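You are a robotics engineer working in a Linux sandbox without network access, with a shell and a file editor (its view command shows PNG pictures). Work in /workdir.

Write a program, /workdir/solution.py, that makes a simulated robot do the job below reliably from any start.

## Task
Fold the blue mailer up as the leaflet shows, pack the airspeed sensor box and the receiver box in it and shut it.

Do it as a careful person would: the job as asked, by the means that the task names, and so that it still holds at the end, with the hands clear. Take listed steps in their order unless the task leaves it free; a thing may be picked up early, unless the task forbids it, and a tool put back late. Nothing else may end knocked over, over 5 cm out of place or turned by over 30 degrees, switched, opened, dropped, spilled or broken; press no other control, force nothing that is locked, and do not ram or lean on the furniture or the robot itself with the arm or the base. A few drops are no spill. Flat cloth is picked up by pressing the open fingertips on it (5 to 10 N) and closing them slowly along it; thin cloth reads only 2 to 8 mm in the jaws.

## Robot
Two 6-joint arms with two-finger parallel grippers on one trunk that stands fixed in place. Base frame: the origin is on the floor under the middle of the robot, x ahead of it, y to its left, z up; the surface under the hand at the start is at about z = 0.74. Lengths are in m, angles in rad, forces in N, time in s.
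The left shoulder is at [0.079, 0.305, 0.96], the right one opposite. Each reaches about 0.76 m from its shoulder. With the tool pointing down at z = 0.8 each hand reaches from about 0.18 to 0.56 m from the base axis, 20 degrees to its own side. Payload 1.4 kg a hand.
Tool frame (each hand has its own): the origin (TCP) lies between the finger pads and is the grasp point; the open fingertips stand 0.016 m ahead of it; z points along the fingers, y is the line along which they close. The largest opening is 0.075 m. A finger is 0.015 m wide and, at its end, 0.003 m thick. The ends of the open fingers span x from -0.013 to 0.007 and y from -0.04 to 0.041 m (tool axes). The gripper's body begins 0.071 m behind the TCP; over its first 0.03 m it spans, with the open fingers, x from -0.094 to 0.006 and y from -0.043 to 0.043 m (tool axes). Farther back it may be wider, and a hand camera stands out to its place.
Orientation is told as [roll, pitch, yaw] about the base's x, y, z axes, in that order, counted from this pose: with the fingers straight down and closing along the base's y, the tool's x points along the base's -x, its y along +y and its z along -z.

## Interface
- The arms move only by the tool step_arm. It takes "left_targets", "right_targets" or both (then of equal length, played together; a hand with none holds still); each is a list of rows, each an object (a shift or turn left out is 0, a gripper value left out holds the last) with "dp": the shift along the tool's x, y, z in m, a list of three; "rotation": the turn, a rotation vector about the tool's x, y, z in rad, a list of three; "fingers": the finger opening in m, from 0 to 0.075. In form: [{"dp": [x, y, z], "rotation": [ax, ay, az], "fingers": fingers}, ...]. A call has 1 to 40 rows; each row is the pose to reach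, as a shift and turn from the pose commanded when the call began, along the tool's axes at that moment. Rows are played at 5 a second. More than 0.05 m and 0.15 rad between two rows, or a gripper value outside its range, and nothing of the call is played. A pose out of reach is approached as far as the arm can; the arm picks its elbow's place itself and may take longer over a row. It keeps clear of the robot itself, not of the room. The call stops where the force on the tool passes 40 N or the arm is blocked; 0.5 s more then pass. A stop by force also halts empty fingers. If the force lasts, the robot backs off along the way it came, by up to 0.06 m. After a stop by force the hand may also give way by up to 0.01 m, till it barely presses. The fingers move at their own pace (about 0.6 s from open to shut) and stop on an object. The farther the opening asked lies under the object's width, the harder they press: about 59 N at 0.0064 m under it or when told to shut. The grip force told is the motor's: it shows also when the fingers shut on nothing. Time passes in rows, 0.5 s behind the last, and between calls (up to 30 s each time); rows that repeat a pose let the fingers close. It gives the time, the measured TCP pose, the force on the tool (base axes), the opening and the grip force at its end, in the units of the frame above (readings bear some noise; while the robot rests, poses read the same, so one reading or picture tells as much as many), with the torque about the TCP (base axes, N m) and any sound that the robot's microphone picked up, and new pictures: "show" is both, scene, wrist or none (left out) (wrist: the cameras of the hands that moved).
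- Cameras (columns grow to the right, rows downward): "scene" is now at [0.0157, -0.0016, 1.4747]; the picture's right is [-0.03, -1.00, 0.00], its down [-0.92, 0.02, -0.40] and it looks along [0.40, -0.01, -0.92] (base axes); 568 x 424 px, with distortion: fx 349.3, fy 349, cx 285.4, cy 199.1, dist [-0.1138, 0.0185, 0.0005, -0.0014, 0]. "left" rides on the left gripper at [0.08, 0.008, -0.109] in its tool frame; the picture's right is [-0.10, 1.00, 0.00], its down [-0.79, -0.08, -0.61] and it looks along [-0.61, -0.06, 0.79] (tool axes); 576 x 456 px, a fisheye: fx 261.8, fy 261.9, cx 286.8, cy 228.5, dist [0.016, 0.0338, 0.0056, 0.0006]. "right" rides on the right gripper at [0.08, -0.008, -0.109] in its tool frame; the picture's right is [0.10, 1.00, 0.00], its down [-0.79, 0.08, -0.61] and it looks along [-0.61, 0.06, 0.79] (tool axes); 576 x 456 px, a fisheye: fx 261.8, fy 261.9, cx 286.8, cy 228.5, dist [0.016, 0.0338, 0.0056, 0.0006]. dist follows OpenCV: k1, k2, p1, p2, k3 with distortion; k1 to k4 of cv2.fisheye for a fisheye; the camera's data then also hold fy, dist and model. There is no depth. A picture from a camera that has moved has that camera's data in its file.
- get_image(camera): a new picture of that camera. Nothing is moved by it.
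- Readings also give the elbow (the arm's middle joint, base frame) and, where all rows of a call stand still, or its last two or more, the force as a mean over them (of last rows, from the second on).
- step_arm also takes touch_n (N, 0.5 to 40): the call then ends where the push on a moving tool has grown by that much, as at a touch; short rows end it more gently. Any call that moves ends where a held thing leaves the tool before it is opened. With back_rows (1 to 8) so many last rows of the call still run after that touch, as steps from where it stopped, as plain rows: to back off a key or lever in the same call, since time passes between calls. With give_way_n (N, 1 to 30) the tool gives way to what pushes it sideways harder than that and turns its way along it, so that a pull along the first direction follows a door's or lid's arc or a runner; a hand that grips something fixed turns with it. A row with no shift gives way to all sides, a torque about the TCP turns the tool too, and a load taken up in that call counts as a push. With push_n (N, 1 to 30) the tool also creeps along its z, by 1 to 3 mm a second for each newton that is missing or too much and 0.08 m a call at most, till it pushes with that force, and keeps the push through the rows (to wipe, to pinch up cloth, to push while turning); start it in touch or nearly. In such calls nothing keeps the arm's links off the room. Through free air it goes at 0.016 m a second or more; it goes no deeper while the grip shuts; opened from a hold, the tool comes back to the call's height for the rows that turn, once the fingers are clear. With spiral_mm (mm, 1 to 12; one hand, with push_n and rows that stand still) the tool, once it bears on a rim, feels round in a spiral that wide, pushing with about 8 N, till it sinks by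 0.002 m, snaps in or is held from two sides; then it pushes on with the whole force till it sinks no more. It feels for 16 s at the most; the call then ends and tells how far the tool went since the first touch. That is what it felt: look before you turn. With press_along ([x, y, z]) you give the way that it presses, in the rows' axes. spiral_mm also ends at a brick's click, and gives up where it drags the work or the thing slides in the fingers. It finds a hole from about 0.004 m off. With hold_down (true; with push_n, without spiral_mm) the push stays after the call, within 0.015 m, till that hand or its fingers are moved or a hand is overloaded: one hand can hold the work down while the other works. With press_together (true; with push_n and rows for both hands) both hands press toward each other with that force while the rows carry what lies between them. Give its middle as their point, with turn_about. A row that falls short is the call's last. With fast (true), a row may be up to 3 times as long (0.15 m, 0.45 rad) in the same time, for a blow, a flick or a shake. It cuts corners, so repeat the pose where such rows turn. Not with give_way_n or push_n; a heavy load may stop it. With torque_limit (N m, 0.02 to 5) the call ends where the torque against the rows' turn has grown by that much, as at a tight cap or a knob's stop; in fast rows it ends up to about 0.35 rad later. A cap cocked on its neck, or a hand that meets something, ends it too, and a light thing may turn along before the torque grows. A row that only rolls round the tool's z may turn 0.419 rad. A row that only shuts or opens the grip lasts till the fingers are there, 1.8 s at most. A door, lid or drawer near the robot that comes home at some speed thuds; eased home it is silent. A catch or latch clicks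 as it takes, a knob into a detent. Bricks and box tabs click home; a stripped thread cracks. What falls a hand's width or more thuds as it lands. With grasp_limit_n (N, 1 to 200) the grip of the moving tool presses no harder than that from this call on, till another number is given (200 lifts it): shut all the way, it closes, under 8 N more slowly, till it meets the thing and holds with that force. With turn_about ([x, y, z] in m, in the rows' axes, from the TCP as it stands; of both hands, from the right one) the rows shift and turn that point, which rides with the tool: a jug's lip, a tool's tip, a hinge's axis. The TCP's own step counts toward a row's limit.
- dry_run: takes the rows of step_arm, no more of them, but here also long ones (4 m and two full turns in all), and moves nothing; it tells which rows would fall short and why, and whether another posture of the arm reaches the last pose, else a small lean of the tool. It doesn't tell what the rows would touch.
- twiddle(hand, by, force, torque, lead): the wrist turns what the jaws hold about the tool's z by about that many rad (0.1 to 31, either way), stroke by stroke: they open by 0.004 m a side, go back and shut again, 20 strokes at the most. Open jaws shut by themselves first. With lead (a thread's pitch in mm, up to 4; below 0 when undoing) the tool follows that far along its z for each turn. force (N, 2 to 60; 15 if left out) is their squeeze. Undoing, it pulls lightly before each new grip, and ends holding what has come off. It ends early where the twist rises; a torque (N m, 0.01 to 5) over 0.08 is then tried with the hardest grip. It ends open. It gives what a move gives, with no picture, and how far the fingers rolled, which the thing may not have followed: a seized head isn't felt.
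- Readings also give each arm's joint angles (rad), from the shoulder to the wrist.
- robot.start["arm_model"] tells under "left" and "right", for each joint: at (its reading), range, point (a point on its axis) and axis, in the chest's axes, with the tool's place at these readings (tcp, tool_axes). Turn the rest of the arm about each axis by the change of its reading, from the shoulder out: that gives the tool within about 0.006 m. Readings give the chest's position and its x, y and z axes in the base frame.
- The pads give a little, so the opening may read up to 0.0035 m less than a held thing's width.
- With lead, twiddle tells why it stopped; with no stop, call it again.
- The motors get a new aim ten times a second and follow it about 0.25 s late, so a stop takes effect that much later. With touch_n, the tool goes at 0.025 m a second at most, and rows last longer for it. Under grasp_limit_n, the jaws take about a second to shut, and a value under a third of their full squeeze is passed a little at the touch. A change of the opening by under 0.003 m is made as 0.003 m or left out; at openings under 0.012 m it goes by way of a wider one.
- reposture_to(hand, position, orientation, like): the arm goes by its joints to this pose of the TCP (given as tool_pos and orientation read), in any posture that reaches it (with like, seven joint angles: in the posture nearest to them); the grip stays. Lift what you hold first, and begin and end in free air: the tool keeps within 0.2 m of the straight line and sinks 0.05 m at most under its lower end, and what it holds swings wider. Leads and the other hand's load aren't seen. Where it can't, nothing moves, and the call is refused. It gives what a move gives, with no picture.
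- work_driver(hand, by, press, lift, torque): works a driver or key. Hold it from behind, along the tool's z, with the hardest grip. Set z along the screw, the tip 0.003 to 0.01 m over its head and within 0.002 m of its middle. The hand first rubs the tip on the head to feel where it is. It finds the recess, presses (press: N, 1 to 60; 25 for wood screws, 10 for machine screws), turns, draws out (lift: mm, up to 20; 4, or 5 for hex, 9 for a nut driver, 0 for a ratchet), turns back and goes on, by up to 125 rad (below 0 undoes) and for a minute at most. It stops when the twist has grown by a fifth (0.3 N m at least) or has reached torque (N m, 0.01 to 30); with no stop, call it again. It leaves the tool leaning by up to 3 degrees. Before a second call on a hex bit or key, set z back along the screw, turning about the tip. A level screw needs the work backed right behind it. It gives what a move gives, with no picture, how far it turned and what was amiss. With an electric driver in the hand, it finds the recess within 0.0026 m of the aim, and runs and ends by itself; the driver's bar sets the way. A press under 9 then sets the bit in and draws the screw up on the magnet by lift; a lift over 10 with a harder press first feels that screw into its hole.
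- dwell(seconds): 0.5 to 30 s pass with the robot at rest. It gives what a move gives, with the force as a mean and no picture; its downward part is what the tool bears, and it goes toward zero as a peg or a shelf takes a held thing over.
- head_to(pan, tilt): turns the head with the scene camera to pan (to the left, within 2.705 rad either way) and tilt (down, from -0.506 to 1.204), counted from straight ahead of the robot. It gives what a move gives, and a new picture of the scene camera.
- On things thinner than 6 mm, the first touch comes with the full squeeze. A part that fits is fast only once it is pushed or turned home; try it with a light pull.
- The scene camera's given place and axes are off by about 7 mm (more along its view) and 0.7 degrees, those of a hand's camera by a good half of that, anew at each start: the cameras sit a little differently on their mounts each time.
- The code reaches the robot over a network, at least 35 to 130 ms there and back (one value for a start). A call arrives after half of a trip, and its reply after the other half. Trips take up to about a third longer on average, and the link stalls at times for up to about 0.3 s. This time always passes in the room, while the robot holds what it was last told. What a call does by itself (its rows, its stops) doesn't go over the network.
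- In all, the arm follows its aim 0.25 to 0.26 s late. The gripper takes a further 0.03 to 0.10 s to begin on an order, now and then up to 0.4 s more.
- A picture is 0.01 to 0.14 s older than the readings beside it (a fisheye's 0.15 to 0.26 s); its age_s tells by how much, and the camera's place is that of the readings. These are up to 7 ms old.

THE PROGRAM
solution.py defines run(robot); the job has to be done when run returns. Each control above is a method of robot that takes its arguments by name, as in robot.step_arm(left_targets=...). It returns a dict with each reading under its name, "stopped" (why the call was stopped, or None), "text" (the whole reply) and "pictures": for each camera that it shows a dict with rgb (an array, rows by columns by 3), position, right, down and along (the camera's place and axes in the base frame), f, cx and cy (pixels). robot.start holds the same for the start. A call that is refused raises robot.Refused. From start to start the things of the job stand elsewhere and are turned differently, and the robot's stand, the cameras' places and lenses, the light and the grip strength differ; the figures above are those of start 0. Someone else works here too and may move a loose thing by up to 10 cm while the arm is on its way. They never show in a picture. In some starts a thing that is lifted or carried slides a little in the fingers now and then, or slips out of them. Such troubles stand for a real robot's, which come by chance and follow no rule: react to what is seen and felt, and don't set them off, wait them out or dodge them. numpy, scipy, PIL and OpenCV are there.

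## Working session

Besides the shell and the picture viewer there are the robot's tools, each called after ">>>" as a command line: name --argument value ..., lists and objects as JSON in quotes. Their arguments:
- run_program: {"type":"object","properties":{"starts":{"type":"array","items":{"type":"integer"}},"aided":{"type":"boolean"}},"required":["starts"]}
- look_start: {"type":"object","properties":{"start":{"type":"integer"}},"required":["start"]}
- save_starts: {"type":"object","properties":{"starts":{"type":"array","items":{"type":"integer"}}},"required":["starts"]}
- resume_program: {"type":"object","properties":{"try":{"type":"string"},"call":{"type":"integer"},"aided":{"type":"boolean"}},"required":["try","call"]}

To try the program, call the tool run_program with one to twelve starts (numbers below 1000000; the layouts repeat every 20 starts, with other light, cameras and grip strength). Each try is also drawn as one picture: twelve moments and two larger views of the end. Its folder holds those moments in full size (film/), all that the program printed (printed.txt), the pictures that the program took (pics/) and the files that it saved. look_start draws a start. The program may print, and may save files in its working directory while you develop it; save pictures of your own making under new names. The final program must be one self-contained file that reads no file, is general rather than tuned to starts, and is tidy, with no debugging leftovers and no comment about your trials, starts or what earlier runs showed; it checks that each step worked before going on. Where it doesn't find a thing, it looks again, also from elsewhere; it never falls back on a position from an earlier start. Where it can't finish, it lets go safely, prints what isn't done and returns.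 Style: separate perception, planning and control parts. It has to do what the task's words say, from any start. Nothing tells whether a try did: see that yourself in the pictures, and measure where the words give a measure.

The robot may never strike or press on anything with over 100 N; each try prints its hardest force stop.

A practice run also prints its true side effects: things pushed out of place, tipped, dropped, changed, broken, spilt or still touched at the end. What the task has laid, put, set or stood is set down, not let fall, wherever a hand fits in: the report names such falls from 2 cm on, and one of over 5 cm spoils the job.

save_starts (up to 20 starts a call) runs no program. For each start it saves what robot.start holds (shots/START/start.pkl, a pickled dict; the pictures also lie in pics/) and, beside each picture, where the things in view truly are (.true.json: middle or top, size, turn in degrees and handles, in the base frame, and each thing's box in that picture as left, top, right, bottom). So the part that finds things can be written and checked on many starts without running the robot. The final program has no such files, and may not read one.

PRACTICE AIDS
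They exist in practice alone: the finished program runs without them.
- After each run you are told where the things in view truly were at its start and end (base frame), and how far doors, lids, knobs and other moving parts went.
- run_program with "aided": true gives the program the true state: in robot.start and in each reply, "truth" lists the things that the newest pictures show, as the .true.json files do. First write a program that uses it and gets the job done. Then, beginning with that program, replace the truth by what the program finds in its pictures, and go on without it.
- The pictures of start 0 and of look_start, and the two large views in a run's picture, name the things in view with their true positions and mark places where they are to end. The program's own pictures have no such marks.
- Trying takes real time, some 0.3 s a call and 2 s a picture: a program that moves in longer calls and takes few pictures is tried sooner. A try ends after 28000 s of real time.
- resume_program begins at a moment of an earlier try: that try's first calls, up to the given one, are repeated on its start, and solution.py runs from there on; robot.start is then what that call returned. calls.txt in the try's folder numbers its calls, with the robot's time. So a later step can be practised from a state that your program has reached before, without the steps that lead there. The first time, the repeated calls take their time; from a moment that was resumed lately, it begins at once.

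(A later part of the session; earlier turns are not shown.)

```bash
cd /workdir && cat src/p1_geometry.py src/p2_models.py
```

```text
"""Folds a blue mailer, packs two small boxes in it and shuts it.

Lengths are in mm, angles in degrees and forces in N, unless stated otherwise.
The table frame is the base frame raised to the table top. The mailer frame lies under
the middle of the mailer's floor, with x towards the lid. Motions are planned for the
left hand and the left half of the mailer, and mirrored for the right.
"""
import re
from collections import Counter
from contextlib import suppress
from copy import copy
from dataclasses import dataclass, field, replace
from functools import cached_property

import cv2
import numpy as np
from numpy.linalg import inv, norm
from scipy.ndimage import map_coordinates
from scipy.optimize import least_squares
from scipy.spatial.transform import Rotation

HANDS = ("left", "right")
OTHER = {"left": "right", "right": "left"}
SIGN = {"left": 1, "right": -1}
TABLE_HEIGHT = 740.0


class Trouble(Exception):
    """Something did not go as planned."""


# ----------------------------------------------------------------------------------------
# Geometry
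# ----------------------------------------------------------------------------------------

X, Y, Z = np.eye(3)
FINGERS_DOWN = np.diag([-1.0, 1.0, -1.0])


def vec(*values):
    return np.array(values, float)


def cos_sin(angle):
    return np.cos(np.radians(angle)), np.sin(np.radians(angle))


def turn(vector):
    """Rotation matrix of a rotation vector."""
    return cv2.Rodrigues(np.radians(np.asarray(vector, float)))[0]


def turn_vector(matrix):
    return np.degrees(Rotation.from_matrix(matrix).as_rotvec())


def nearest_turn(matrix):
    u, _, vt = np.linalg.svd(np.asarray(matrix, float))
    return u @ vt


def frame(rotation=np.eye(3), origin=(0, 0, 0)):
    result = np.eye(4)
    result[:3, :3], result[:3, 3] = rotation, origin
    return result


def flat_frame(x, y, yaw):
    return frame(turn(yaw * Z), (x, y, 0))


def hinge_frame(point, axis, angle):
    rotation = turn(angle * axis)
    return frame(rotation, point - rotation @ point)


def apply(transform, points):
    return np.asarray(points, float) @ transform[:3, :3].T + transform[:3, 3]


def twist(point, axis):
    """Spatial velocity of a turn by one degree about a line."""
    return np.radians(np.r_[axis, np.cross(point, axis)])


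def slide(direction):
    """Spatial velocity of a shift by one mm."""
    return np.r_[0, 0, 0, direction]


def rectangle(x0, x1, y0, y1):
    return [(x0, y0), (x1, y0), (x1, y1), (x0, y1)]


def mirrored(half):
    """Whole outline from its left half."""
    return half + [(x, -y) for x, y in half[::-1]]

# ----------------------------------------------------------------------------------------
# Shapes of the mailer, the boxes and the hands
# ----------------------------------------------------------------------------------------

CARD = 2.6
WALL_X, SIDE_Y, WALL_HEIGHT = 56.4, 93.2, 63.1
LID_X, TUCK_X = 119.3, 229.2
EAR_Y, INNER_Y, INNER_END, WING_Y, WING_END = 90.0, 163.0, 223.6, 82.0, 136.0


@dataclass
class Panel:
    """A piece of the flat blank, hinged on its parent."""
    parent: str
    pivot: np.ndarray
    axis: np.ndarray
    outline: np.ndarray


def make_panels():
    """The floor, walls, lid and tuck, and the side panels named "left ear" and so on."""
    def panel(parent, x, y, axis, outline):
        return Panel(parent, vec(x, y, CARD / 2), axis, np.array(outline, float))

    panels = {
        "floor": panel(None, 0, 0, Z, rectangle(-WALL_X, WALL_X, -SIDE_Y, SIDE_Y)),
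        "front": panel("floor", -WALL_X, 0, Y, mirrored(
            [(-109.5, 2), (-112.4, 7), (-119.5, 10), (-119.5, EAR_Y), (-WALL_X, EAR_Y)])),
        "back": panel("floor", WALL_X, 0, -Y, rectangle(WALL_X, LID_X, -EAR_Y, EAR_Y)),
        "lid": panel("back", LID_X, 0, -Y, rectangle(LID_X, TUCK_X, -WING_Y, WING_Y)),
        "tuck": panel("lid", TUCK_X, 0, -Y, mirrored(
            [(TUCK_X, 77.6), (268, 77.6), (278, 75), (285.3, 67.6), (288, 57.6)])),
    }
    ear = [(59.6, EAR_Y), (117.2, EAR_Y), (115.6, 119), (101.2, 141.6), (60, 141.6)]
    wing = [(120.4, WING_Y), (126.8, 100), (135, 111.5), (144, 120), (156, 129), (168.8, WING_END),
            (204, WING_END), (223, 84), (223, WING_Y)]
    for side in HANDS:
        for name, parent, y, outline in (
                ("back ear", "back", EAR_Y, ear),
                ("front ear", "front", EAR_Y, [(-x, y) for x, y in ear]),
                ("outer", "floor", SIDE_Y, rectangle(-57.2, 57.2, SIDE_Y, 156.3)),
                ("top", side + " outer", 156.3, rectangle(-53.4, 53.4, 156.3, INNER_Y)),
                ("inner", side + " top", INNER_Y,
                 [(-53.4, INNER_Y), (53.4, INNER_Y), (50.6, INNER_END), (-50.6, INNER_END)]),
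                ("wing", "lid", WING_Y, wing)):
            panels[f"{side} {name}"] = panel(parent, 0, SIGN[side] * y, SIGN[side] * X,
                                             np.array(outline) * [1, SIGN[side]])
    return panels


PANELS = make_panels()
PANEL_NUMBER = {name: number for number, name in enumerate(PANELS)}


def carried_by(crease):
    """Names of the panels that turn with a crease."""
    return [crease] + [name for child, panel in PANELS.items() if panel.parent == crease
                       for name in carried_by(child)]


def panel_frames(angles, pose=np.eye(4)):
    """For each panel, the frame that takes its points from the flat blank to where they are."""
    frames = {None: pose}
    for name, panel in PANELS.items():
        frames[name] = frames[panel.parent] @ hinge_frame(panel.pivot, panel.axis, angles.get(name, 0))
    return {name: frames[name] for name in PANELS}


class Blank:
    """The flat blank as a map of its panels and as points along their edges."""
    CORNER = vec(-130, -235)

    def __init__(self):
        self.map = np.full((860, 940), -1, np.int16)
        points, normals, owners = [], [], []
        for number, panel in enumerate(PANELS.values()):
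            corners = panel.outline
            cv2.fillPoly(self.map, [np.int32(2 * (corners - self.CORNER))[:, ::-1]], number)
            way = np.sign(cv2.contourArea(np.float32(corners), oriented=True))
            for a, b in zip(corners, np.roll(corners, -1, 0)):
                count = int(norm(b - a) / 5)
                for t in (np.arange(count) + 0.5) / max(count, 1):
                    points.append([*(a + t * (b - a)), CARD / 2])
                    normals.append(way * vec(b[1] - a[1], a[0] - b[0], 0) / norm(b - a))
                    owners.append(number)
        self.points, self.normals, self.owners = np.array(points), np.array(normals), np.array(owners)
        self.cut = self.panel_at(self.points + 1.2 * self.normals) < 0
        self.rims = [np.array([[*(a + t * (b - a)), CARD / 2]
                               for a, b in zip(panel.outline, np.roll(panel.outline, -1, 0))
                               for t in np.arange(0, 1, 1 / (1 + int(norm(b - a) / 25)))])
                     for panel in PANELS.values()]

    def panel_at(self, points):
        cell = np.clip(2 * (points[..., :2] - self.CORNER), 0, np.array(self.map.shape) - 1).astype(int)
        return self.map[cell[..., 0], cell[..., 1]]

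    def first_met(self, frames, eye, points):
        """How far along the ray to each point (1 is at the point) a panel is met, and which one."""
        origins = (eye - frames[:, None, :3, 3]) @ frames[:, :3, :3]
        rays = (points - eye) @ frames[:, :3, :3]
        along = (CARD / 2 - origins[..., 2]) / (rays[..., 2] + 1e-9)
        hit = (along > 0) & (self.panel_at(origins + along[..., None] * rays) == np.arange(len(frames))[:, None])
        along = np.where(hit, along, np.inf)
        return along.min(0), along.argmin(0)


BLANK = Blank()


@dataclass(frozen=True)
class Mailer:
    """Where the mailer is (x, y, yaw) and how far each crease is folded."""
    place: np.ndarray
    angles: dict = field(default_factory=dict)
    lift: np.ndarray = field(default_factory=lambda: np.zeros(3))   # height, roll and pitch of its floor

    @property
    def pose(self):
        return flat_frame(*self.place)

    @cached_property
    def frames(self):
        return panel_frames(self.angles, self.pose @ frame(turn([*self.lift[1:], 0]), self.lift[0] * Z))

    def __getitem__(self, crease):
        return self.angles.get(crease, 0.0)

    def folded(self, angles):
        return replace(self, angles={**self.angles, **angles})

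    def edges(self):
        """Points along the panels' edges, the way out of the panel at each and the panel's normal."""
        placed = np.array(list(self.frames.values()))[BLANK.owners]
        points, outward = (np.einsum("nij,nj->ni", placed[:, :3, :3], each) for each in (BLANK.points, BLANK.normals))
        return points + placed[:, :3, 3], outward, placed[:, :3, 2]

    def faces(self):
        return [apply(placed, rim) for placed, rim in zip(self.frames.values(), BLANK.rims)]


@dataclass
class Item:
    """A box to be packed; its place is x, y and the yaw of its long side."""
    name: str
    colour: str
    size: np.ndarray
    place: np.ndarray = None
    packed: bool = False

    def __str__(self):
        return self.name

    def corners(self, place, margin=0.0):
        x, y = self.size[:2] / 2 + margin
        return apply(flat_frame(*place), block(-x, x, -y, y, 0, self.size[2]))


def block(x0, x1, y0, y1, z0, z1):
    return np.array([(x, y, z) for x in (x0, x1) for y in (y0, y1) for z in (z0, z1)], float)


def hand_parts(opening):
    """Convex pieces of a hand, in its tool frame."""
    parts = [block(-94, 6, -43, 43, -101, -71), block(-77, -11, -33, 33, -270, -101)]
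    for sign in (1, -1):
        sections = [[(x, sign * (opening / 2 + y), z) for x in (x0, x1) for y in (0, thickness)]
                    for z, x0, x1, thickness in ((16, -8, 3, 2.5), (-12, -29, 4, 6), (-42, -55, 6, 17),
                                                 (-58, -99, 7, 23), (-72, -99, 8, 23))]
        parts += [np.array(a + b, float) for a, b in zip(sections, sections[1:])]
    return parts
```

```bash
cd /workdir && cat src/p4_arms.py; sed -n 330,360p src/p6_job.py
```

```text
# ----------------------------------------------------------------------------------------
# Control
# ----------------------------------------------------------------------------------------

DRIVEN_JOINTS = [0, 1, 3, 4, 5, 6]
JOINT_STIFFNESS = vec(80, 80, 80, 12, 12, 10) * 1000 * np.pi / 180   # N mm per degree
JOINT_LAG = vec(0.12, 0.25, 0.25, 0.2, 0.18, 0.16)                   # by which friction holds a joint back
MOST_LEAD = 140.0, 23.5                                              # of command over tool, lest it count as blocked
READY_JOINTS = vec(15, 25, 100, 35, 80, 0)
ZEROED_JOINTS = vec(0, 53, 134, -6, 75, 1)                           # where the tool's read position is best
FINGER_END = 16.0
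CAMERA = vec(80, 0, -109)
TRUNK_X = 200.0                                                      # a camera nearer than this may meet the trunk


class Chain:
    """Kinematics of one arm in the table frame."""

    def __init__(self, start, hand):
        model = start["arm_model"][hand]
        chest = frame(nearest_turn(np.transpose(start["chest axes"])),
                      1000 * np.array(start["chest position"]) - TABLE_HEIGHT * Z)
        self.reference = np.degrees(model["at"])[DRIVEN_JOINTS]
        self.points = apply(chest, 1000 * np.array(model["point"])[DRIVEN_JOINTS])
        axes = np.array(model["axis"])[DRIVEN_JOINTS] @ chest[:3, :3].T
        self.axes = axes / norm(axes, axis=1, keepdims=True)
        self.tool = chest @ frame(nearest_turn(np.transpose(model["tool_axes"])),
                                  1000 * np.array(model["tcp"]))
        self.low, self.high = np.degrees(model["range"])[DRIVEN_JOINTS].T

    def corrected(self, offsets, shift):
        """The chain that gives the true tool frame from joint readings with these offsets."""
        drift = self.forward(ZEROED_JOINTS + offsets)[0] - self.forward(ZEROED_JOINTS)[0]
        move, chain = frame(origin=shift - drift[:3, 3]), copy(self)
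        chain.reference, chain.points, chain.tool = self.reference - offsets, apply(move, self.points), move @ self.tool
        return chain

    def forward(self, joints):
        """The tool frame, and a point and the direction of each joint axis."""
        link, points, axes = np.eye(4), [], []
        for point, axis, angle in zip(self.points, self.axes, joints - self.reference):
            points.append(apply(link, point))
            axes.append(link[:3, :3] @ axis)
            link = link @ hinge_frame(point, axis, angle)
        return link @ self.tool, np.array(points), np.array(axes)

    def inverse(self, tool, joints, at=(0, 0, 0), margin=0.0):
        """Joints for a tool frame. Near a joint limit the tool leans so that its point `at` stays.

        Also returns how far that point misses and by how much the tool leans.
        """
        low, high = self.low + margin, self.high - margin
        low[2] += 2 * margin
        goal, weight = apply(tool, at), vec(1, 1, 1, 0.35, 0.35, 0.35)
        for _ in range(60):
            now, points, axes = self.forward(joints)
            point = apply(now, at)
            error = np.r_[goal - point, turn_vector(tool[:3, :3] @ now[:3, :3].T)]
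            jacobian = np.vstack([np.radians(np.cross(axes, point - points)).T, axes.T])
            free = np.ones(6, bool)
            while True:
                moving = jacobian * weight[:, None] * free
                step = np.linalg.solve(moving.T @ moving + 1e-5 * np.eye(6), moving.T @ (error * weight))
                stuck = ((joints <= low) & (step < 0)) | ((joints >= high) & (step > 0))
                if not stuck.any():
                    break
                free &= ~stuck
            step *= 15 / max(np.abs(step).max(), 15)
            before, joints = joints, np.clip(joints + step, low, high)
            if np.abs(joints - before).max() < 1e-3:
                break
        return joints, norm(error[:3]), norm(error[3:])


@dataclass
class Aim:
    """The tool's point `at` is to be at `point` and to exert `force` there."""
    point: np.ndarray
    attitude: np.ndarray
    opening: float = 0.0
    force: np.ndarray = field(default_factory=lambda: np.zeros(3))
    at: np.ndarray = field(default_factory=lambda: FINGER_END * Z)

    @property
    def tool(self):
        return frame(self.attitude, self.point - self.attitude @ self.at)

    def moved(self, transform):
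        rotation = transform[:3, :3]
        return Aim(apply(transform, self.point), rotation @ self.attitude, self.opening,
                   rotation @ self.force, self.at)

    def for_hand(self, hand):
        flip = vec(1, SIGN[hand], 1)
        return Aim(self.point * flip, self.attitude * flip * flip[:, None], self.opening,
                   self.force * flip, self.at * flip)

    def pushing(self, *force):
        return replace(self, force=vec(*force))

    def opened(self, opening):
        return replace(self, opening=opening)

    def shifted(self, *shift):
        """The same pose elsewhere, in free air."""
        return replace(self, point=self.point + shift, force=np.zeros(3))

    def landing(self):
        """Aims that come down gently on this one."""
        return [self.shifted(0, 0, height) for height in (20, 9, 5, 1)] + [self]

    def backed(self, distance):
        return self.shifted(*(-distance * self.attitude[:, 2]))

    def steps_to(self, goal, stride):
        """Evenly spaced aims from here to the goal."""
        start = apply(self.tool, goal.at)
        swing = turn_vector(self.attitude.T @ goal.attitude)
        count = 1 + int(max(norm(goal.point - start) / stride, norm(swing) / max(0.21 * stride, 2),
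                            norm((goal.tool - self.tool)[:3, 3]) / 35, norm(goal.force - self.force) / 3))
        return [Aim(start + t * (goal.point - start), self.attitude @ turn(t * swing),
                    self.opening + t * (goal.opening - self.opening),
                    self.force + t * (goal.force - self.force), goal.at)
                for t in np.arange(1, count + 1) / count]


def attitude(yaw=0, roll=0, pitch=0):
    """Yaw swings the camera from the robot's side outward, roll leans the hand outward
    (at yaw 90 away from the robot) and pitch lowers the camera."""
    return turn(-yaw * Z) @ turn(-roll * X) @ turn(-pitch * Y) @ FINGERS_DOWN


def aim(x, y, z, yaw=0, roll=0, pitch=0, opening=0.0):
    return Aim(vec(x, y, z), attitude(yaw, roll, pitch), opening)


@dataclass
class Row:
    """An aim, the joints for it and the way they last turned, and the frame to command."""
    aim: Aim
    joints: np.ndarray
    heading: np.ndarray
    command: np.ndarray

    def split_to(self, row):
        """The next row, with more before it if it is too far for one."""
        step = inv(self.command) @ row.command
        shift, swing = step[:3, 3], turn_vector(step[:3, :3])
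        count = 1 + int(max(norm(shift) / 48, norm(swing) / 8.4))
        return [replace(row, command=self.command @ frame(turn(t * swing), t * shift))
                for t in np.arange(1, count + 1) / count]


class Arm:
    """What is known of one arm: its last command, its readings and their errors."""

    def __init__(self, start, hand):
        self.hand, self.read_chain = hand, Chain(start, hand)
        self.mount = np.zeros(6)          # shift and turn of the camera on its mount
        self.sag = 0.0                    # how much lower the fingers are felt to be than the camera tells
        self.calibrate(np.zeros(12))
        self.note(start)
        self.anchor(self.opening)
        self.adrift = False               # whether the robot's command may differ from the last row

    def calibrate(self, errors):
        """Errors: of the six joint readings, of the arm's place and of the camera's turn about the fingertips."""
        self.errors = errors.copy()
        self.chain = self.read_chain.corrected(errors[:6], errors[6:9] - self.sag * Z)

    def note(self, reply):
        hand = self.hand
        self.reading = frame(Rotation.from_euler("xyz", reply[hand + "_orientation"]).as_matrix() @ FINGERS_DOWN,
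                             1000 * np.array(reply[hand + "_tool_pos"]) - TABLE_HEIGHT * Z)
        rough = np.degrees(reply[hand + "_joint angles"])[DRIVEN_JOINTS]
        self.joints = self.read_chain.inverse(self.reading, rough, margin=-3)[0]
        self.opening = 1000 * reply[hand + "_gripper_width"]

    def anchor(self, opening):
        """Takes the place where the arm is for the one that it was told."""
        tool = self.tool
        here = Aim(apply(tool, FINGER_END * Z), tool[:3, :3], opening)
        self.last, self.adrift = Row(here, self.joints, np.zeros(6), self.reading), True

    def restate(self):
        """Brings the last aim in line with a new calibration."""
        tool = self.chain.forward(self.last.joints)[0]
        self.last.aim = replace(self.aim, point=apply(tool, self.aim.at), attitude=tool[:3, :3])

    @property
    def tool(self):
        return self.chain.forward(self.joints)[0]

    @property
    def aim(self):
        return self.last.aim

    @property
    def miss(self):
        return apply(self.tool, self.aim.at) - self.aim.point

    @property
    def softness(self):
        """By how many mm the aimed point gives way to each N."""
        tool, points, axes = self.chain.forward(self.joints)
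        levers = np.cross(axes, apply(tool, self.aim.at) - points)
        return levers.T * np.radians(1 / JOINT_STIFFNESS) @ levers + 0.8 * np.eye(3)

    def reaches(self, goal, lean=3):
        _, miss, leaning = self.chain.inverse(goal.tool, READY_JOINTS, goal.at, margin=6)
        return miss < 2 and leaning < lean and apply(goal.tool, CAMERA)[0] > TRUNK_X

    def plan(self, aims, stride):
        """Rows that take the soft joints through the aims, against their friction and the forces."""
        rows = [self.last]
        for goal in aims:
            for step in rows[-1].aim.steps_to(goal, stride):
                joints, miss, lean = self.chain.inverse(step.tool, rows[-1].joints, step.at, margin=6)
                if miss > 5 or lean > 25:
                    raise Trouble(f"a place is out of the {self.hand} arm's reach")
                tool, points, axes = self.chain.forward(joints)
                torque = np.cross(axes, apply(tool, step.at) - points) @ step.force
                heading = np.clip(rows[-1].heading + 2 * (joints - rows[-1].joints), -1, 1)
                lead = torque / JOINT_STIFFNESS
                lead /= max(1, norm(np.radians(lead) @ np.cross(axes, tool[:3, 3] - points)) / MOST_LEAD[0],
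                            norm(lead @ axes) / MOST_LEAD[1])
                told = np.clip(joints + lead + heading * JOINT_LAG, self.chain.low + 1, self.chain.high - 1)
                rows += rows[-1].split_to(Row(step, joints, heading, self.read_chain.forward(told)[0]))
        return rows[1:]


class Arms:
    """Plays aims, given in the table frame, on both arms."""

    def __init__(self, robot):
        self.robot = robot
        self.arm = {hand: Arm(robot.start, hand) for hand in HANDS}
        self.clicks = 0

    def __getitem__(self, hand):
        return self.arm[hand]

    def call(self, control, **options):
        try:
            reply = getattr(self.robot, control)(**options)
        except self.robot.Refused as refusal:
            raise Trouble(f"refused: {refusal}") from refusal
        if control != "get_image":
            for arm in self.arm.values():
                arm.note(reply)
        self.clicks += sum(line.count("click") for line in reply["text"].splitlines() if "heard" in line)
        return reply

    def picture(self, hand):
        return self.call("get_image", camera=hand)["pictures"][hand]

    def wait(self, seconds):
        self.call("dwell", seconds=seconds)

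    def play(self, paths, stride=30, rest=1, holding=False, **options):
        """Moves each named hand through its aims and rests for some rows.

        Unless the hand is `holding` something, it goes on when a thing leaves its fingers.
        """
        plans = {hand: self[hand].plan(aims, stride) for hand, aims in paths.items()}
        count = max(map(len, plans.values())) + rest
        plans = {hand: plan + plan[-1:] * (count - len(plan)) for hand, plan in plans.items()}
        while count:
            reply = self.send({hand: plan[:40] for hand, plan in plans.items()}, **options)
            done, stop = min(count, 40), reply["stopped"] or ("out of reach" in reply["text"] and "a row fell short")
            if stop:
                moving = list(plans)
                if reply["stopped"]:    # a stop takes the command off the resting hand, too
                    plans = {hand: plans.get(hand, [self[hand].last] * count) for hand in HANDS}
                for hand in plans:
                    self[hand].anchor(self[hand].opening if hand in moving and not holding else self[hand].aim.opening)
                if holding or "held thing" not in stop:
                    raise Trouble(stop)
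                done = min(int(re.search(r"row (\d+)", stop).group(1)), done) - 1
                ways = {hand: self[hand].last.split_to(plan[done]) for hand, plan in plans.items()}
                longest = max(map(len, ways.values()))
                plans = {hand: way + way[-1:] * (longest - len(way)) + plans[hand][done + 1:]
                         for hand, way in ways.items()}
            else:
                plans = {hand: plan[done:] for hand, plan in plans.items()}
            count = max(map(len, plans.values()))

    def track(self, hand, aims, limit, mask=np.eye(3), **options):
        """Goes from aim to aim, adding up to `limit` to their force as the hand is found to lag."""
        arm, extra = self[hand], np.zeros(3)
        for goal, part in zip(aims, np.broadcast_to(mask, (len(aims), 3, 3))):
            self.play({hand: [replace(goal, force=goal.force + part @ extra)]}, rest=0, **options)
            extra = part @ extra - 0.7 * np.linalg.pinv(part @ arm.softness @ part, 1e-3) @ arm.miss
            extra *= limit / max(norm(extra), limit)

    def send(self, plans, **options):
        for hand, plan in plans.items():
            origin = inv(self[hand].last.command)
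            steps = [(origin @ row.command, row.aim.opening) for row in plan]
            options[hand + "_targets"] = [
                dict(dp=(step[:3, 3] / 1000).tolist(), rotation=np.radians(turn_vector(step[:3, :3])).tolist(),
                     fingers=float(np.clip(opening, 0, 75)) / 1000) for step, opening in steps]
        reply = self.call("step_arm", show="none", **options)
        for hand, plan in plans.items():
            self[hand].last = plan[-1]
        return reply

    def resync(self, hand):
        """Tells the arm its last command outright; rows are relative and lose it at a stop."""
        command = self[hand].last.command
        self.call("reposture_to", hand=hand, position=((command[:3, 3] + TABLE_HEIGHT * Z) / 1000).tolist(),
                  orientation=Rotation.from_matrix(command[:3, :3] @ FINGERS_DOWN).as_euler("xyz").tolist(),
                  like=np.insert(np.radians(self[hand].last.joints), 2, 0).tolist())
        self[hand].adrift = False

            self.move("left", jaws.opened(0), rest=4)
        if not 1.2 < self.arms["left"].opening < 4:
            raise Trouble("the wing is not in the jaws")
        self.grip = GRIP_X + self.arms["left"].miss @ self.mailer.pose[:3, 0] + 3

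    def raise_back_wall(self):
        """Lifts the back wall by the wing, and slides the mailer by it to where it is folded."""
        back = self.mailer["back"]
        self.hold("right", HOLD_FLAT_FLOOR)
        self.take_wing()
        self.expect("left", back=(60, 0, 85), lid=(12, -5, 30), wing=(15, -5, 40))
        path = [angles for angles in ((10, 36), (22, 30), (34, 25), (47, 21), (60, 17)) if angles[0] > back] + [(72, 15)]
        self.move("left", *(carrying_wing(self.grip, *angles) for angles in path), holding=True)
        self.move("left", carrying_wing(self.grip, 72, 15, 0), holding=True)
        self.let_go(80)
        goal = carrying_wing(self.grip, 72, 15, 0).shifted(16, 0, -4).pushing(1, 0, 0)
        self.arms.play({"left": [self.arms["left"].aim.pushing(0, 0, -1), goal.moved(flat_frame(*self.work_place + [8, 0, -4]))]},
                       stride=15, rest=2, holding=True)
        self.mailer = Mailer(self.work_place + [12, 0, 0], self.mailer.angles)

    def tilt_floor(self):
        """Bends the front wall's crease by raising the floor while that wall is held on the table."""
        grip = self.grip
        self.hold("right", HOLD_FRONT_WALL)
        self.move("left", *(tilting(grip, *angles) for angles in (
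            (0, 68, 15), (15, 62, 14), (30, 55, 12), (45, 45, 11), (60, 35, 10), (78, 22, 8))), holding=True)
        self.move("left", *(tilting(grip, *angles) for angles in ((60, 35, 10), (45, 45, 11), (34, 50, 12))), holding=True)
        self.let_go(70)
        self.move("left", tilting(grip, 17, 58, 14), tilting(grip, 0, 64, 15).shifted(4, 0, -3), holding=True)
        self.expect("left", front=(34, 0, 50), back=(58, 45, 80), lid=(6, -5, 20))
```

```bash
cd /workdir && cat src/p3_vision.py; cat dev/tail.py
```

```text
# ----------------------------------------------------------------------------------------
# Perception
# ----------------------------------------------------------------------------------------

JOINT_PLAY = vec(0.1, 0.12, 0.15, 0.3, 0.3, 0.3)      # scatter of the true joints from view to view
ERROR_SPREAD = vec(0.7, 0.7, 0.7, 3.5, 3.5, 3.5, 3, 3, 3, 0.4, 0.4, 0.4)
MOUNT_SPREAD = vec(3, 3, 3, 0.4, 0.4, 0.4)
TIP_MARK = vec(5.5, 1.5, 12.5)                         # the corner of a fingertip that the camera sees


class View:
    """One picture of a hand camera, with the arms as they stood."""

    def __init__(self, arms, hand, picture):
        self.arm, self.picture = arms[hand], picture
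        self.joints, self.opening, self.play = self.arm.joints, self.arm.opening, np.zeros(6)
        axes = nearest_turn(np.transpose([picture["right"], picture["down"], picture["along"]]))
        self.on_tool = inv(self.arm.reading) @ frame(axes, 1000 * np.array(picture["position"]) - TABLE_HEIGHT * Z)
        self.stance = [(arm, arm.joints, arm.opening) for arm in arms.arm.values()]
        red, green, blue = np.moveaxis(cv2.GaussianBlur(picture["rgb"].astype(np.float32), (0, 0), 0.7), 2, 0)
        self.contrast = blue - red
        self.blueness = (blue - red) / (blue + red + 10)
        self.yellowness = (green - blue) / (green + blue + 10)
        self.redness = (red - green) / (red + green + 10)
        self.brightness = (red + green + blue) / 3
        self.locate()
        self.mask_robot()

    def locate(self):
        """Places the camera by the arm's calibration."""
        arm = self.arm
        tool, points, axes = arm.chain.forward(self.joints + self.play)
        tips = TIP_MARK * [1, 0, 1]
        self.camera = tool @ hinge_frame(tips, arm.errors[9:], 1) @ self.on_tool @ frame(turn(arm.mount[3:]), arm.mount[:3])
        self.camera[2, 3] += arm.sag
        self.eye = self.camera[:3, 3]
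        self.joint_twists = np.array([twist(point, axis) for point, axis in zip(points, axes)])
        zeroed, points, axes = arm.chain.forward(ZEROED_JOINTS)
        drifts = [slide(np.radians(np.cross(axis, zeroed[:3, 3] - point))) for point, axis in zip(points, axes)]
        self.error_twists = np.vstack([self.joint_twists - drifts, [slide(axis) for axis in (X, Y, Z)],
                                       [twist(apply(tool, tips), axis) for axis in tool[:3, :3].T]])

    def project(self, points):
        x, y, z = np.moveaxis((points - self.eye) @ self.camera[:3, :3], -1, 0)
        radius = np.hypot(x, y) + 1e-9
        angle = np.minimum(np.arctan2(radius, z), 1.7)
        lens = self.picture
        scale = angle * np.polyval([*lens["dist"][3::-1], 1], angle ** 2) / radius
        return np.stack([lens["f"] * x * scale + lens["cx"], lens["fy"] * y * scale + lens["cy"]], -1)

    def mask_robot(self):
        """Marks the pixels that show neither the robot nor the lens's dark rim."""
        usable = np.zeros(self.brightness.shape, np.uint8)
        cv2.circle(usable, (int(self.picture["cx"]), int(self.picture["cy"])), 295, 1, -1)
        for arm, joints, opening in self.stance:
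            tool = arm.chain.forward(joints)[0]
            parts = hand_parts(opening) + ([] if arm is self.arm else [block(55, 105, -25, 25, -145, -95)])
            for part in parts:
                cloud = np.vstack([part] + [(part + np.roll(part, k, 0)) / 2 for k in range(1, 5)])
                cloud = apply(tool, cloud)
                cloud = cloud[(cloud - self.eye) @ self.camera[:3, 2] > 0]
                if len(cloud) > 2:
                    cv2.fillConvexPoly(usable, cv2.convexHull(np.int32(self.project(cloud))), 0)
        self.usable = cv2.erode(usable, np.ones((7, 7), np.uint8), borderValue=0).astype(np.float32)
        self.evidence = {}

    def share(self, colour):
        """For each pixel, from 0 to 1, whether it has that colour."""
        def ramp(values, low, high):
            return np.clip((values - low) / (high - low), 0, 1)

        if colour == "blue":
            return ramp(self.blueness, 0.1, 0.2)
        yellow = ramp(self.yellowness - 2.2 * self.redness, 0.0, 0.06) * ramp(self.yellowness, 0.14, 0.2)
        if colour == "yellow":
            return yellow
        if colour == "brown":
            return ramp(-self.blueness, 0.14, 0.22) * (1 - yellow)
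        table = np.median(np.r_[self.blueness[self.blueness < -0.2], -0.3])
        return ramp(-np.abs(self.blueness - table - 0.28), -0.085, -0.055) * ramp(self.brightness, 35, 60)

    def agreement(self, colour, polygons):
        """Pixels of that colour under the polygons, less the others there."""
        if colour not in self.evidence:
            self.evidence[colour] = cv2.resize((2 * self.share(colour) - 1) * self.usable, None, fx=0.5, fy=0.5,
                                               interpolation=cv2.INTER_AREA)
        cover = np.zeros(self.evidence[colour].shape, np.uint8)
        for polygon in polygons:
            cv2.fillPoly(cover, [np.int32(8 * polygon - 4)], 1, shift=4)
        return float((cover * self.evidence[colour]).sum())

    def sample(self, image, pixels):
        return map_coordinates(image, [pixels[..., 1], pixels[..., 0]], order=1)

    def expected_edges(self, mailer):
        """The points of the panels' edges that should show, their ways across and along the edge, their
        panels, and whether more blue lies beyond them, so that only the shade changes."""
        middle, outward, normal = mailer.edges()
        inside = self.sample(self.usable, self.project(middle)) > 0.99
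        middle, outward, normal, owners, cut = (each[inside] for each in (middle, outward, normal, BLANK.owners, BLANK.cut))
        distance = norm(self.eye - middle, axis=1)
        sight, pixel = (self.eye - middle) / distance[:, None], distance / self.picture["f"]
        facing = (normal * sight).sum(1)
        face = normal * np.sign(facing)[:, None]
        along = np.cross(face, outward)
        across = np.cross(along, sight)
        across /= norm(across, axis=1, keepdims=True) + 1e-9
        points = middle + CARD / 2 * np.where(cut[:, None], face, across)
        frames = np.array(list(mailer.frames.values()))
        before, _ = BLANK.first_met(frames, self.eye, points - 2 * pixel[:, None] * across)
        beyond, neighbour = BLANK.first_met(frames, self.eye, points + 3 * pixel[:, None] * across)
        free = (before > 1 - (3 + 3 / np.abs(facing).clip(0.2)) / distance) & (np.abs(facing) > 0.12)
        free &= beyond > 1 - np.where(cut, 4, 12) / distance
        shaded = np.isfinite(beyond) & ~(cut & (CARD * (outward * sight).sum(1) > 0.8 * pixel))
        stands_out = (np.abs((frames[neighbour, :3, 2] * normal).sum(1)) < 0.87) & (beyond > 1 + 2 / distance)
        keep = free & (~shaded | stands_out)
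        points = np.where((shaded & ~cut)[:, None], middle, points)
        return [each[keep] for each in (points, across, along, owners, shaded)]

    def find_edges(self, mailer, reach):
        """For each expected edge point: how many pixels beyond it the nearest real edge lies (NaN for none),
        how it moves with a twist of its panel, that panel, and whether it is a mere change of shade."""
        points, across, along, owners, shaded = self.expected_edges(mailer)
        pixels = self.project(points)
        slope = np.stack([self.project(points + 0.1 * axis) - pixels for axis in (X, Y, Z)], -1) / 0.1
        tangent = np.einsum("nij,nj->ni", slope, along)
        tangent /= norm(tangent, axis=1, keepdims=True) + 1e-9
        normal = tangent[:, ::-1] * [1, -1]
        normal *= np.sign(np.einsum("ni,nij,nj->n", normal, slope, across))[:, None]
        steps = np.arange(-reach - 3.0, reach + 3.5)
        lines = pixels[:, None] + steps[:, None] * normal[:, None]
        contrast = np.mean([self.sample(self.contrast, lines + way * tangent[:, None]) for way in (-1.5, 0, 1.5)], 0)
        blue, usable = self.sample(self.blueness, lines), self.sample(self.usable, lines)
        fall = contrast[:, :-2] - contrast[:, 2:]
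        fall = np.where(shaded[:, None], np.abs(fall), fall)
        before, here, after = fall[:, 1:-3], fall[:, 2:-2], fall[:, 3:-1]
        inner, outer = blue[:, 1:-5], np.minimum(blue[:, 4:-2], blue[:, 5:-1])
        stronger = np.maximum(contrast[:, 1:-5], contrast[:, 5:-1])
        clear = np.where(shaded[:, None], here > 0.13 * stronger + 1.5, outer < 0.55 * inner)
        found = (here >= before) & (here > after) & (inner > 0.15) & clear & (usable[:, 6:] > 0.99)
        where = np.where(found, steps[3:-3] + 0.5 * (after - before) / np.maximum(2 * here - before - after, 1e-6), np.inf)
        offsets = where[np.arange(len(where)), np.abs(where).argmin(1)] if len(where) else np.zeros(0)
        gradient = np.einsum("ni,nij->nj", normal, slope)
        return np.where(np.isfinite(offsets), offsets, np.nan), np.hstack([np.cross(points, gradient), gradient]), owners, shaded


def climb(score, values, steps, rounds=4):
    """Pattern search for the highest score, halving the steps from round to round."""
    values, best = np.array(values, float), score(values)
    for scale in 0.5 ** np.arange(rounds):
        for _ in range(12):
            before = best
            for step in np.diag(steps) * scale:
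                for trial in (values + step, values - step):
                    if (result := score(trial)) > best:
                        values, best = trial, result
                        break
            if best == before:
                break
    return values, best


def largest_patch(mask):
    count, labels, stats, _ = cv2.connectedComponentsWithStats(mask.astype(np.uint8))
    if count < 2:
        raise Trouble("nothing is to be seen where it is looked for")
    return labels == 1 + stats[1:, cv2.CC_STAT_AREA].argmax()


def mailer_agreement(views, mailer):
    faces = mailer.faces()
    points, splits = np.vstack(faces), np.cumsum([len(face) for face in faces])[:-1]
    return sum(view.agreement("blue", np.split(view.project(points), splits)) for view in views)


def fit_edges(views, mailer, spreads, reaches, calibrate=False, lift=0.01):
    """Fits the mailer's place, the creases named in `spreads` and, if asked, the arms' calibration.

    Returns the mailer and the share of its expected edges that was seen.
    """
    creases, first = list(spreads), mailer
    arms = list(dict.fromkeys(view.arm for view in views)) if calibrate else []
    spread = np.concatenate([[50, 50, 20, 1.5 * lift, lift, lift], list(spreads.values())] + [ERROR_SPREAD for _ in arms]
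                            + [JOINT_PLAY for _ in views])
    arm_start = 6 + len(creases)
    view_start = arm_start + 12 * len(arms)
    values = np.concatenate([np.zeros(arm_start)] + [arm.errors for arm in arms]
                            + [view.play for view in views])
    for reach in reaches:
        frames = mailer.frames
        middle, axes = mailer.pose[:3, 3], mailer.pose[:3, :3].T
        place_twists = np.array([slide(X), slide(Y), twist(middle, Z), slide(Z), twist(middle, axes[0]), twist(middle, axes[1])])
        rows, offsets, trust = [], [], []
        for number, view in enumerate(views):
            found, wrench, owners, shaded = view.find_edges(mailer, reach)
            jacobian = np.zeros((len(found), len(values)))
            jacobian[:, :6] = wrench @ place_twists.T
            for column, name in enumerate(creases, 6):
                hinge = twist(apply(frames[name], PANELS[name].pivot), frames[name][:3, :3] @ PANELS[name].axis)
                jacobian[:, column] = wrench @ hinge * np.isin(owners, [PANEL_NUMBER[n] for n in carried_by(name)])
            if calibrate:
                column = arm_start + 12 * arms.index(view.arm)
                jacobian[:, column:column + 12] = -wrench @ view.error_twists.T
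            jacobian[:, view_start + 6 * number:][:, :6] = -wrench @ view.joint_twists.T
            rows.append(jacobian)
            offsets.append(found)
            trust.append(np.where(shaded, 0.3, 1))
        offsets = np.concatenate(offsets)
        seen = ~np.isnan(offsets)
        jacobian, offsets, trust = np.vstack(rows)[seen], offsets[seen], np.concatenate(trust)[seen]
        scale, step = max(reach / 4, 0.7), np.zeros(len(values))
        for _ in range(5):
            weight = trust / (1 + ((offsets - jacobian @ step) / scale) ** 2) / (3 * scale) ** 2
            information = (jacobian.T * weight) @ jacobian + np.diag(spread ** -2.0)
            step = np.linalg.solve(information, (jacobian.T * weight) @ offsets - values / spread ** 2)
        values += step
        mailer = Mailer(first.place + values[:3], {**first.angles, **{
            name: first[name] + change for name, change in zip(creases, values[6:])}}, first.lift + values[3:6])
        for arm, part in zip(arms, values[arm_start:view_start].reshape(-1, 12)):
            arm.calibrate(part)
        for view, play in zip(views, values[view_start:].reshape(-1, 6)):
            view.play = play.copy()
            view.locate()
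    return mailer, (np.abs(offsets - jacobian @ step) < 1.5).sum() / max(len(seen), 1)


def fit_mount(views):
    """Finds how one camera sits on its hand, from its open fingertips before changing backgrounds."""
    view, arm = views[0], views[0].arm
    image = np.median([each.brightness + np.abs(each.contrast) for each in views], 0)
    marks = apply(arm.chain.forward(view.joints)[0],
                  [(TIP_MARK + view.opening / 2 * Y) * [1, sign, 1] for sign in (1, -1)])
    seen = []
    for corner in np.int32(view.project(marks)) - 30:
        patch = cv2.resize(image[corner[1]:, corner[0]:][:60, :60], None, fx=4, fy=4)
        dark = patch < (np.percentile(patch, 3) + np.median(patch[:160])) / 2
        seen.append(corner + (np.argwhere(largest_patch(dark))[:480, ::-1].mean(0) - 1.5) / 4)

    def misfit(mount):
        arm.mount = mount
        view.locate()
        return np.r_[(view.project(marks) - seen).ravel() / 0.4, mount / MOUNT_SPREAD]

    result = least_squares(misfit, np.zeros(6))
    arm.mount = result.x if result.cost < 20 else np.zeros(6)
    for each in views:
        each.locate()
    return result.cost < 20


class TableMap:
    """A grid over the table in reach, onto which views are laid."""
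    STEP = 4.0
    CORNER = vec(100, -480)

    def __init__(self):
        self.cells = np.dstack(np.meshgrid(np.arange(100, 760, self.STEP), np.arange(-480, 480, self.STEP), indexing="ij"))

    def votes(self, views, colours, height, mailer=None):
        """For each cell, the share of the views that show one of the colours at that height over it.

        A view has no vote where the robot or the mailer is in the way.
        """
        points = np.dstack([self.cells, np.full(self.cells.shape[:2], height)])
        total, count = 0, 0.02
        for view in views:
            pixels = view.project(points)
            weight = view.sample(view.usable, pixels) * ((view.eye[2] - height) / norm(view.eye - points, axis=2)) ** 2
            if mailer:
                along, _ = BLANK.first_met(np.array(list(mailer.frames.values())), view.eye, points.reshape(-1, 3))
                weight *= along.reshape(weight.shape) > 1
            total += weight * view.sample(np.minimum(sum(view.share(colour) for colour in colours), 1), pixels)
            count += weight
        return total / count

    def around(self, place, radius):
        return norm(self.cells - place[:2], axis=2) < radius

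    def cover(self, outlines, margin=0):
        """The cells under the convex hulls of some point sets, and up to a margin around them."""
        mask = np.zeros(self.cells.shape[:2], np.uint8)
        for outline in outlines:
            corners = (np.asarray(outline)[:, :2] - self.CORNER) / self.STEP
            cv2.fillConvexPoly(mask, cv2.convexHull(np.int32(16 * corners[:, ::-1])), 1, shift=4)
        return self.STEP * cv2.distanceTransform(1 - mask, cv2.DIST_L2, 5) <= margin


TABLE = TableMap()


def find_blank(views):
    """Finds the flat blank and, from its edges in all the views, calibrates both arms."""
    middle = TABLE.cells[largest_patch(TABLE.votes(views, ["blue"], CARD) > 0.6)].mean(0)
    guesses = [vec(*(middle - 55 * np.array(cos_sin(yaw))), yaw) for yaw in range(-180, 180, 15)]
    guess = max(guesses, key=lambda place: mailer_agreement(views[:6], Mailer(place)))
    place, _ = climb(lambda place: mailer_agreement(views, Mailer(place)), guess, [16, 16, 6], rounds=2)
    mailer, _ = fit_edges(views, Mailer(place), {}, (40, 30, 20, 14, 10, 6), calibrate=True)
    for view in views:
        view.mask_robot()
    return fit_edges(views, mailer, {}, (8, 5, 3, 3), calibrate=True)


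def likeness(views, mailer):
    """How well the views bear the mailer out, by its edges and its colour."""
    edges = 0
    for view in views:
        offsets, _, _, shaded = view.find_edges(mailer, 3)
        edges += (np.nan_to_num(1 - (offsets / 4) ** 2) - np.where(shaded, 0.3, 0.45)).sum()
    return edges + mailer_agreement(views, mailer) / 25


def follow_mailer(views, mailer, ranges, lift):
    """Finds the mailer again near its last place, with the named creases anywhere in their ranges."""
    spreads = {name: min((high - low) / 3, 15) for name, (low, high) in ranges.items()}
    for _ in range(3):
        angles = mailer.angles
        place, _ = climb(lambda place: mailer_agreement(views, Mailer(place, angles)), mailer.place, [24, 24, 8])
        fits = [fit_edges(views, Mailer(start, angles), spreads, (10, 6, 4), lift=lift)[0] for start in (mailer.place, place)]
        mailer = fitted = max(fits, key=lambda each: likeness(views, each))
        for name in sorted(ranges, key=PANEL_NUMBER.get):
            others = [mailer.folded({name: angle}) for angle in np.arange(*ranges[name], 4.0) if abs(angle - mailer[name]) > 5]
            mailer = max([mailer] + others, key=lambda each: likeness(views, each) + 3 * len(views) * (each is mailer))
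        if mailer is fitted:
            break
    return fit_edges(views, mailer, spreads, (4, 3), lift=lift)


def search_mailer(views, mailer, ranges, lift):
    """The same for a mailer that may be far from its last place."""
    shapes = [mailer] + [mailer.folded({name: angle}) for name in ("back", "lid") if name in ranges
                         for angle in np.linspace(*ranges[name], 4)]
    guesses = [Mailer(mailer.place + (x, y, yaw), shape.angles) for shape in shapes
               for x in range(-120, 121, 40) for y in range(-120, 121, 40) for yaw in (-45, -20, 0, 20, 45)]
    guesses.sort(key=lambda guess: -mailer_agreement(views, guess))
    return max((follow_mailer(views, guess, ranges, lift) for guess in guesses[:3]), key=lambda fit: likeness(views, fit[0]))


def has_left(views, item):
    """Whether bare table shows where a box was."""
    grid = np.dstack(np.meshgrid(*[np.linspace(-0.4, 0.4, 9) * size for size in item.size[:2]], item.size[2])).reshape(-1, 3)
    points, box, table = apply(flat_frame(*item.place), grid), 0, 0
    for view in views:
        pixels = view.project(points)
        box += view.sample(view.share(item.colour) * view.usable, pixels).sum()
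        table += view.sample(view.share("brown") * view.usable, pixels).sum()
    return table > 10 + 0.15 * box


def find_item(views, item, area=True, mailer=None):
    """The place of a box on the table whose middle is in an area."""
    votes = TABLE.votes(views, [item.colour], item.size[2], mailer).astype(np.float32)
    grid = np.dstack(np.meshgrid(*[TABLE.STEP * np.arange(-16, 17)] * 2, indexing="ij"))
    matches = []
    for yaw in range(0, 180, 10):
        local = grid @ turn(yaw * Z)[:2, :2]
        beyond = np.dstack([local, -local]) - np.tile(item.size[:2], 2) / 2
        outside = beyond.max(2)
        bands = [(beyond.argmax(2) == side) & (outside > 6) & (outside < 20) for side in range(4)]
        top, *sides = (cv2.filter2D(votes, -1, np.float32(area / area.sum())) for area in [outside < 0] + bands)
        match = (top - (np.mean(sides, 0) + np.max(sides, 0)) / 2) * area
        matches.append((match.max(), *TABLE.cells.reshape(-1, 2)[match.argmax()], yaw))
    quality, *guess = max(matches)
    if quality < 0.5:
        raise Trouble(f"the {item.name} is not to be seen")

    def agreement(place):
        corners = item.corners(place)
        return sum(view.agreement(item.colour, [cv2.convexHull(np.float32(view.project(corners)))]) for view in views)

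    return climb(agreement, guess, [4, 4, 6])[0]


def find_packed(views, item, mailer):
    """The place of what shows of a box in the mailer, or None."""
    inside = TABLE.cover([apply(mailer.pose, block(5 - WALL_X, WALL_X - 5, 12 - SIDE_Y, SIDE_Y - 12, 0, 0))])
    seen = inside & (TABLE.votes(views, [item.colour], CARD + item.size[2], mailer) > 0.5)
    if mailer["front"] < 60 or seen.sum() * TABLE.STEP ** 2 < 0.35 * item.size[0] * item.size[1]:
        return None
    return np.r_[TABLE.cells[seen].mean(0), mailer.place[2]]


def find_clear_table(views, mailer, items):
    """The cells of the table that bear nothing, or just the mailer or a box."""
    bare = TABLE.votes(views, ["brown", "blue"], 0) > 0.5
    bare |= TABLE.cover(mailer.faces(), 6) | TABLE.cover([item.corners(item.place) for item in items], 22)
    return largest_patch(cv2.morphologyEx(bare.astype(np.uint8), cv2.MORPH_OPEN, np.ones((9, 9), np.uint8)))


# ---------------- dev tail ----------------
import pickle,time,traceback,glob,os
np.set_printoptions(precision=1,suppress=True,linewidth=200)
NAMES={'front wall':'front','back wall':'back','lid':'lid','tuck flap':'tuck'}
for w_ in HANDS:
    for k_,v_ in (('outer wall','outer'),('wall top','top'),('inner wall','inner'),('back ear','back ear'),('front ear','front ear'),('lid wing','wing')): NAMES[w_+' '+k_]=w_+' '+v_
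def ab(n): return {'front':'F','back':'B','lid':'L','tuck':'T'}.get(n) or n[0]+{'outer':'O','top':'P','inner':'I','back ear':'BE','front ear':'FE','wing':'W'}[n.split(' ',1)[1]]
def true_mailer(T):
    m=T.get('blue mailer'); P={NAMES[k[12:]]:t for k,t in T.items() if k[12:] in NAMES and k.startswith('blue mailer') and 'now' in t}; a={k:t['now'] for k,t in P.items()}
    if not m: return None,a
    A=[(0,0)];B=[m['centre'][:2]]
    for n,p in {'front':(-56.4,0),'back':(56.4,0),'left outer':(0,93.2),'right outer':(0,-93.2)}.items():
        if n in P and 'pivot' in P[n]: A.append(p); B.append(P[n]['pivot'][:2])
    A=np.array(A,float);B=1000*np.array(B); yaw=(m['yaw']+180)%180-90
    if len(A)>2:
        u=A-A.mean(0); b=B-B.mean(0); yaw=np.clip(np.degrees(np.arctan2((u[:,0]*b[:,1]-u[:,1]*b[:,0]).sum(),(u*b).sum())),yaw-.5,yaw+.5)
    place=np.r_[B.mean(0)-turn(yaw*Z)[:2,:2]@A.mean(0),yaw]
    for n,s,kids in (('back',1,('lid','left back ear','right back ear')),('front',-1,('left front ear','right front ear'))):
        v=[apply(inv(flat_frame(*place)),1000*np.array(P[k]['pivot'])-740*Z) for k in kids if k in P and 'pivot' in P[k]]
        if n not in a and v and not m['tilt']: a[n]=float(np.degrees(np.arctan2(v[0][2]-1.3,s*v[0][0]-56.4)).round())
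    return place,a
class Spy:
    def __init__(s,robot): s.robot=robot; s.start=robot.start; s.Refused=robot.Refused; s.n=0; s.truth={}; s.trace=[]; s.time=0
    def __getattr__(s,name):
        def f(**kw):
            s.n+=1; r=getattr(s.robot,name)(**kw); s.truth.update({t['name']:t for t in r.get('truth',[])}); s.time=r.get('time',s.time)
            odd=[l[:110] for l in r['text'].split('\n') if 'reach' in l or 'heard' in l and 'click, click' not in l or 'stop' in l.lower()]
            if odd: print('  !!',s.n,odd)
            s.last=r; return r
        return f
def fmt(a,keys=None): return ' '.join(f'{ab(k)}={v:.0f}' for k,v in a.items() if (k in keys if keys is not None else abs(v)>=1))
DEV=dict(G=np.eye(4),looks=[],states={},step='',known={},trace=[])
def shot(v): return dict(hand=v.arm.hand,pic={**v.picture,'rgb':cv2.imencode('.png',v.picture['rgb'])[1]},arms={a.hand:(a.reading,a.joints,a.opening) for a,_,_ in v.stance})
_views=Bench.views
def views(s,hands=HANDS):
    spy=s.arms.robot; spy.truth={}; V=_views(s,hands)
    for v in V: v.shot=shot(v); v.truth=dict(spy.truth)
    DEV['looks'].append(dict(step=DEV['step'],n=spy.n,shots=[v.shot for v in V],truth=dict(spy.truth),prior=s.mailer and (s.mailer.place,dict(s.mailer.angles)),doubts=dict(s.doubts),items=[i.place for i in s.items],tool={h:s.arms[h].tool for h in HANDS},known=dict(DEV['known'])))
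    return V
Bench.views=views
def gauged(place):
    M=DEV['G']@flat_frame(*place); return vec(M[0,3],M[1,3],turn_vector(M[:3,:3])[2])
_look=Bench.look
def look(s,V):
    doubts=dict(s.doubts); before=s.mailer.place; d=_look(s,V); spy=s.arms.robot; T={k:t for v in V for k,t in v.truth.items()}; place,ang=true_mailer(T); DEV['known'].update(ang)
    DEV['looks'][-1].update(result=(s.mailer.place,dict(s.mailer.angles)),shots=[v.shot for v in V],truth=T); note=''
    if place is not None:
        e=s.mailer.place-gauged(place); bad={k:v for k,v in ang.items() if abs(s.mailer[k]-v)>6 and k[-3:] not in ('top','ner')}
        if norm(e*[1,1,2])>6: note+=f' PLACE-ERR{e}'
        if bad: note+=' TRUE '+fmt(bad,bad)+' EST '+fmt(s.mailer.angles,bad)
    DEV['line']=f"({s.mailer.place[0]:.0f} {s.mailer.place[1]:.0f} {s.mailer.place[2]:.0f}) "+fmt({**s.mailer.angles,**ang},doubts)
    if (note and (len(V)>1 or doubts or 'PLACE' in note)) or VERBOSE: print(f'  look {spy.n}',note)
    return d
Bench.look=look
_play=Arms.play
def play(s,paths,**k):
    _play(s,paths,**k); spy=s.robot; place,ang=true_mailer({t['name']:t for t in spy.last.get('truth',[])}); DEV['known'].update(ang)
    DEV['trace'].append(dict(step=DEV['step'],n=spy.n,time=spy.time,place=None if place is None else gauged(place),ang=ang,tilt=spy.truth.get('blue mailer',{}).get('tilt'),
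        hands={h:(s[h].aim.point,s[h].miss,s[h].aim.force,s[h].opening,spy.last.get(h+'_finger_force'),s[h].aim.force-np.linalg.solve(s[h].softness,s[h].miss),s[h].tool) for h in paths},items={n:spy.truth[n] for n in ('airspeed sensor box','receiver box') if n in spy.truth}))
Arms.play=play
def run(robot):
    spy=Spy(robot); first=0
    if RESUME:
        name=RESUME[0] if isinstance(RESUME[0],str) else [n for n in RESUME if n[0].split('start')[1]==os.getcwd().split('start')[1]][0]
        name,n=RESUME if isinstance(name,str) else name
        old=pickle.load(open(f'/workdir/runs/{name}/dev.pkl','rb')); spy.start=old['start']; job=Job(spy); spy.n=n
        DEV.update(G=old['G'],states={k:v for k,v in old['states'].items() if k<=spy.n}); first,state=DEV['states'][spy.n]; thaw(job,state)
    else: job=Job(spy)
    DEV['start']={k:v for k,v in spy.start.items() if k!='pictures'}
    try:
        for i in range(first,first+LAST):
            DEV['states'][spy.n]=(i,freeze(job)); step=HOOK(job,i-first) or next(job.open_steps(),None)
            if not step: print('DONE',spy.n,f't{spy.time:.0f}'); break
            DEV['step']=step[0].__name__+''.join(' '+getattr(a,'colour',str(a)) for a in step[1:]); n0=spy.n; DEV['line']=''
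            try: job.attempt(*step)
            finally: print(f'{DEV["step"]} @{n0}',DEV['line'])
            if step[0].__name__=='survey' and job.mailer:
                place,_=true_mailer(spy.truth)
                if place is not None: DEV['G']=job.mailer.pose@inv(flat_frame(*place))
        DEV['states'][spy.n]=(i+1,freeze(job))
    except Exception as e: print('FAILED',spy.n,repr(e),'' if isinstance(e,Trouble) else traceback.format_exc()[-900:])
    finally:
        DEV['cal']={h:(job.arms[h].errors,job.arms[h].mount,job.arms[h].sag) for h in HANDS}; DEV['clear']=job.clear; pickle.dump(DEV,open('dev.pkl','wb'))
def plain(o):
    if isinstance(o,(Aim,Row,Mailer,Item)): return ('@',type(o).__name__,{k:plain(v) for k,v in vars(o).items() if k!='frames'})
    if isinstance(o,Counter): return copy(o)
    if isinstance(o,list): return [plain(v) for v in o]
    if isinstance(o,dict): return {k:plain(v) for k,v in o.items()}
    return copy(o)
def rich(o):
    if isinstance(o,tuple) and len(o)==3 and isinstance(o[0],str) and o[0]=='@': return globals()[o[1]](**{k:rich(v) for k,v in o[2].items()})
    if isinstance(o,(Counter,set)): return copy(o)
    if isinstance(o,list): return [rich(v) for v in o]
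    if isinstance(o,dict): return {k:rich(v) for k,v in o.items()}
    return o
def freeze(job): return plain({k:v for k,v in vars(job).items() if k!='arms'}),{h:plain({k:v for k,v in vars(job.arms[h]).items() if 'chain' not in k}) for h in HANDS},job.arms.clicks
def thaw(job,state):
    vars(job).update(rich(state[0])); job.arms.clicks=state[2]
    for h in HANDS: vars(job.arms[h]).update(rich(state[1][h])); job.arms[h].calibrate(job.arms[h].errors)
```

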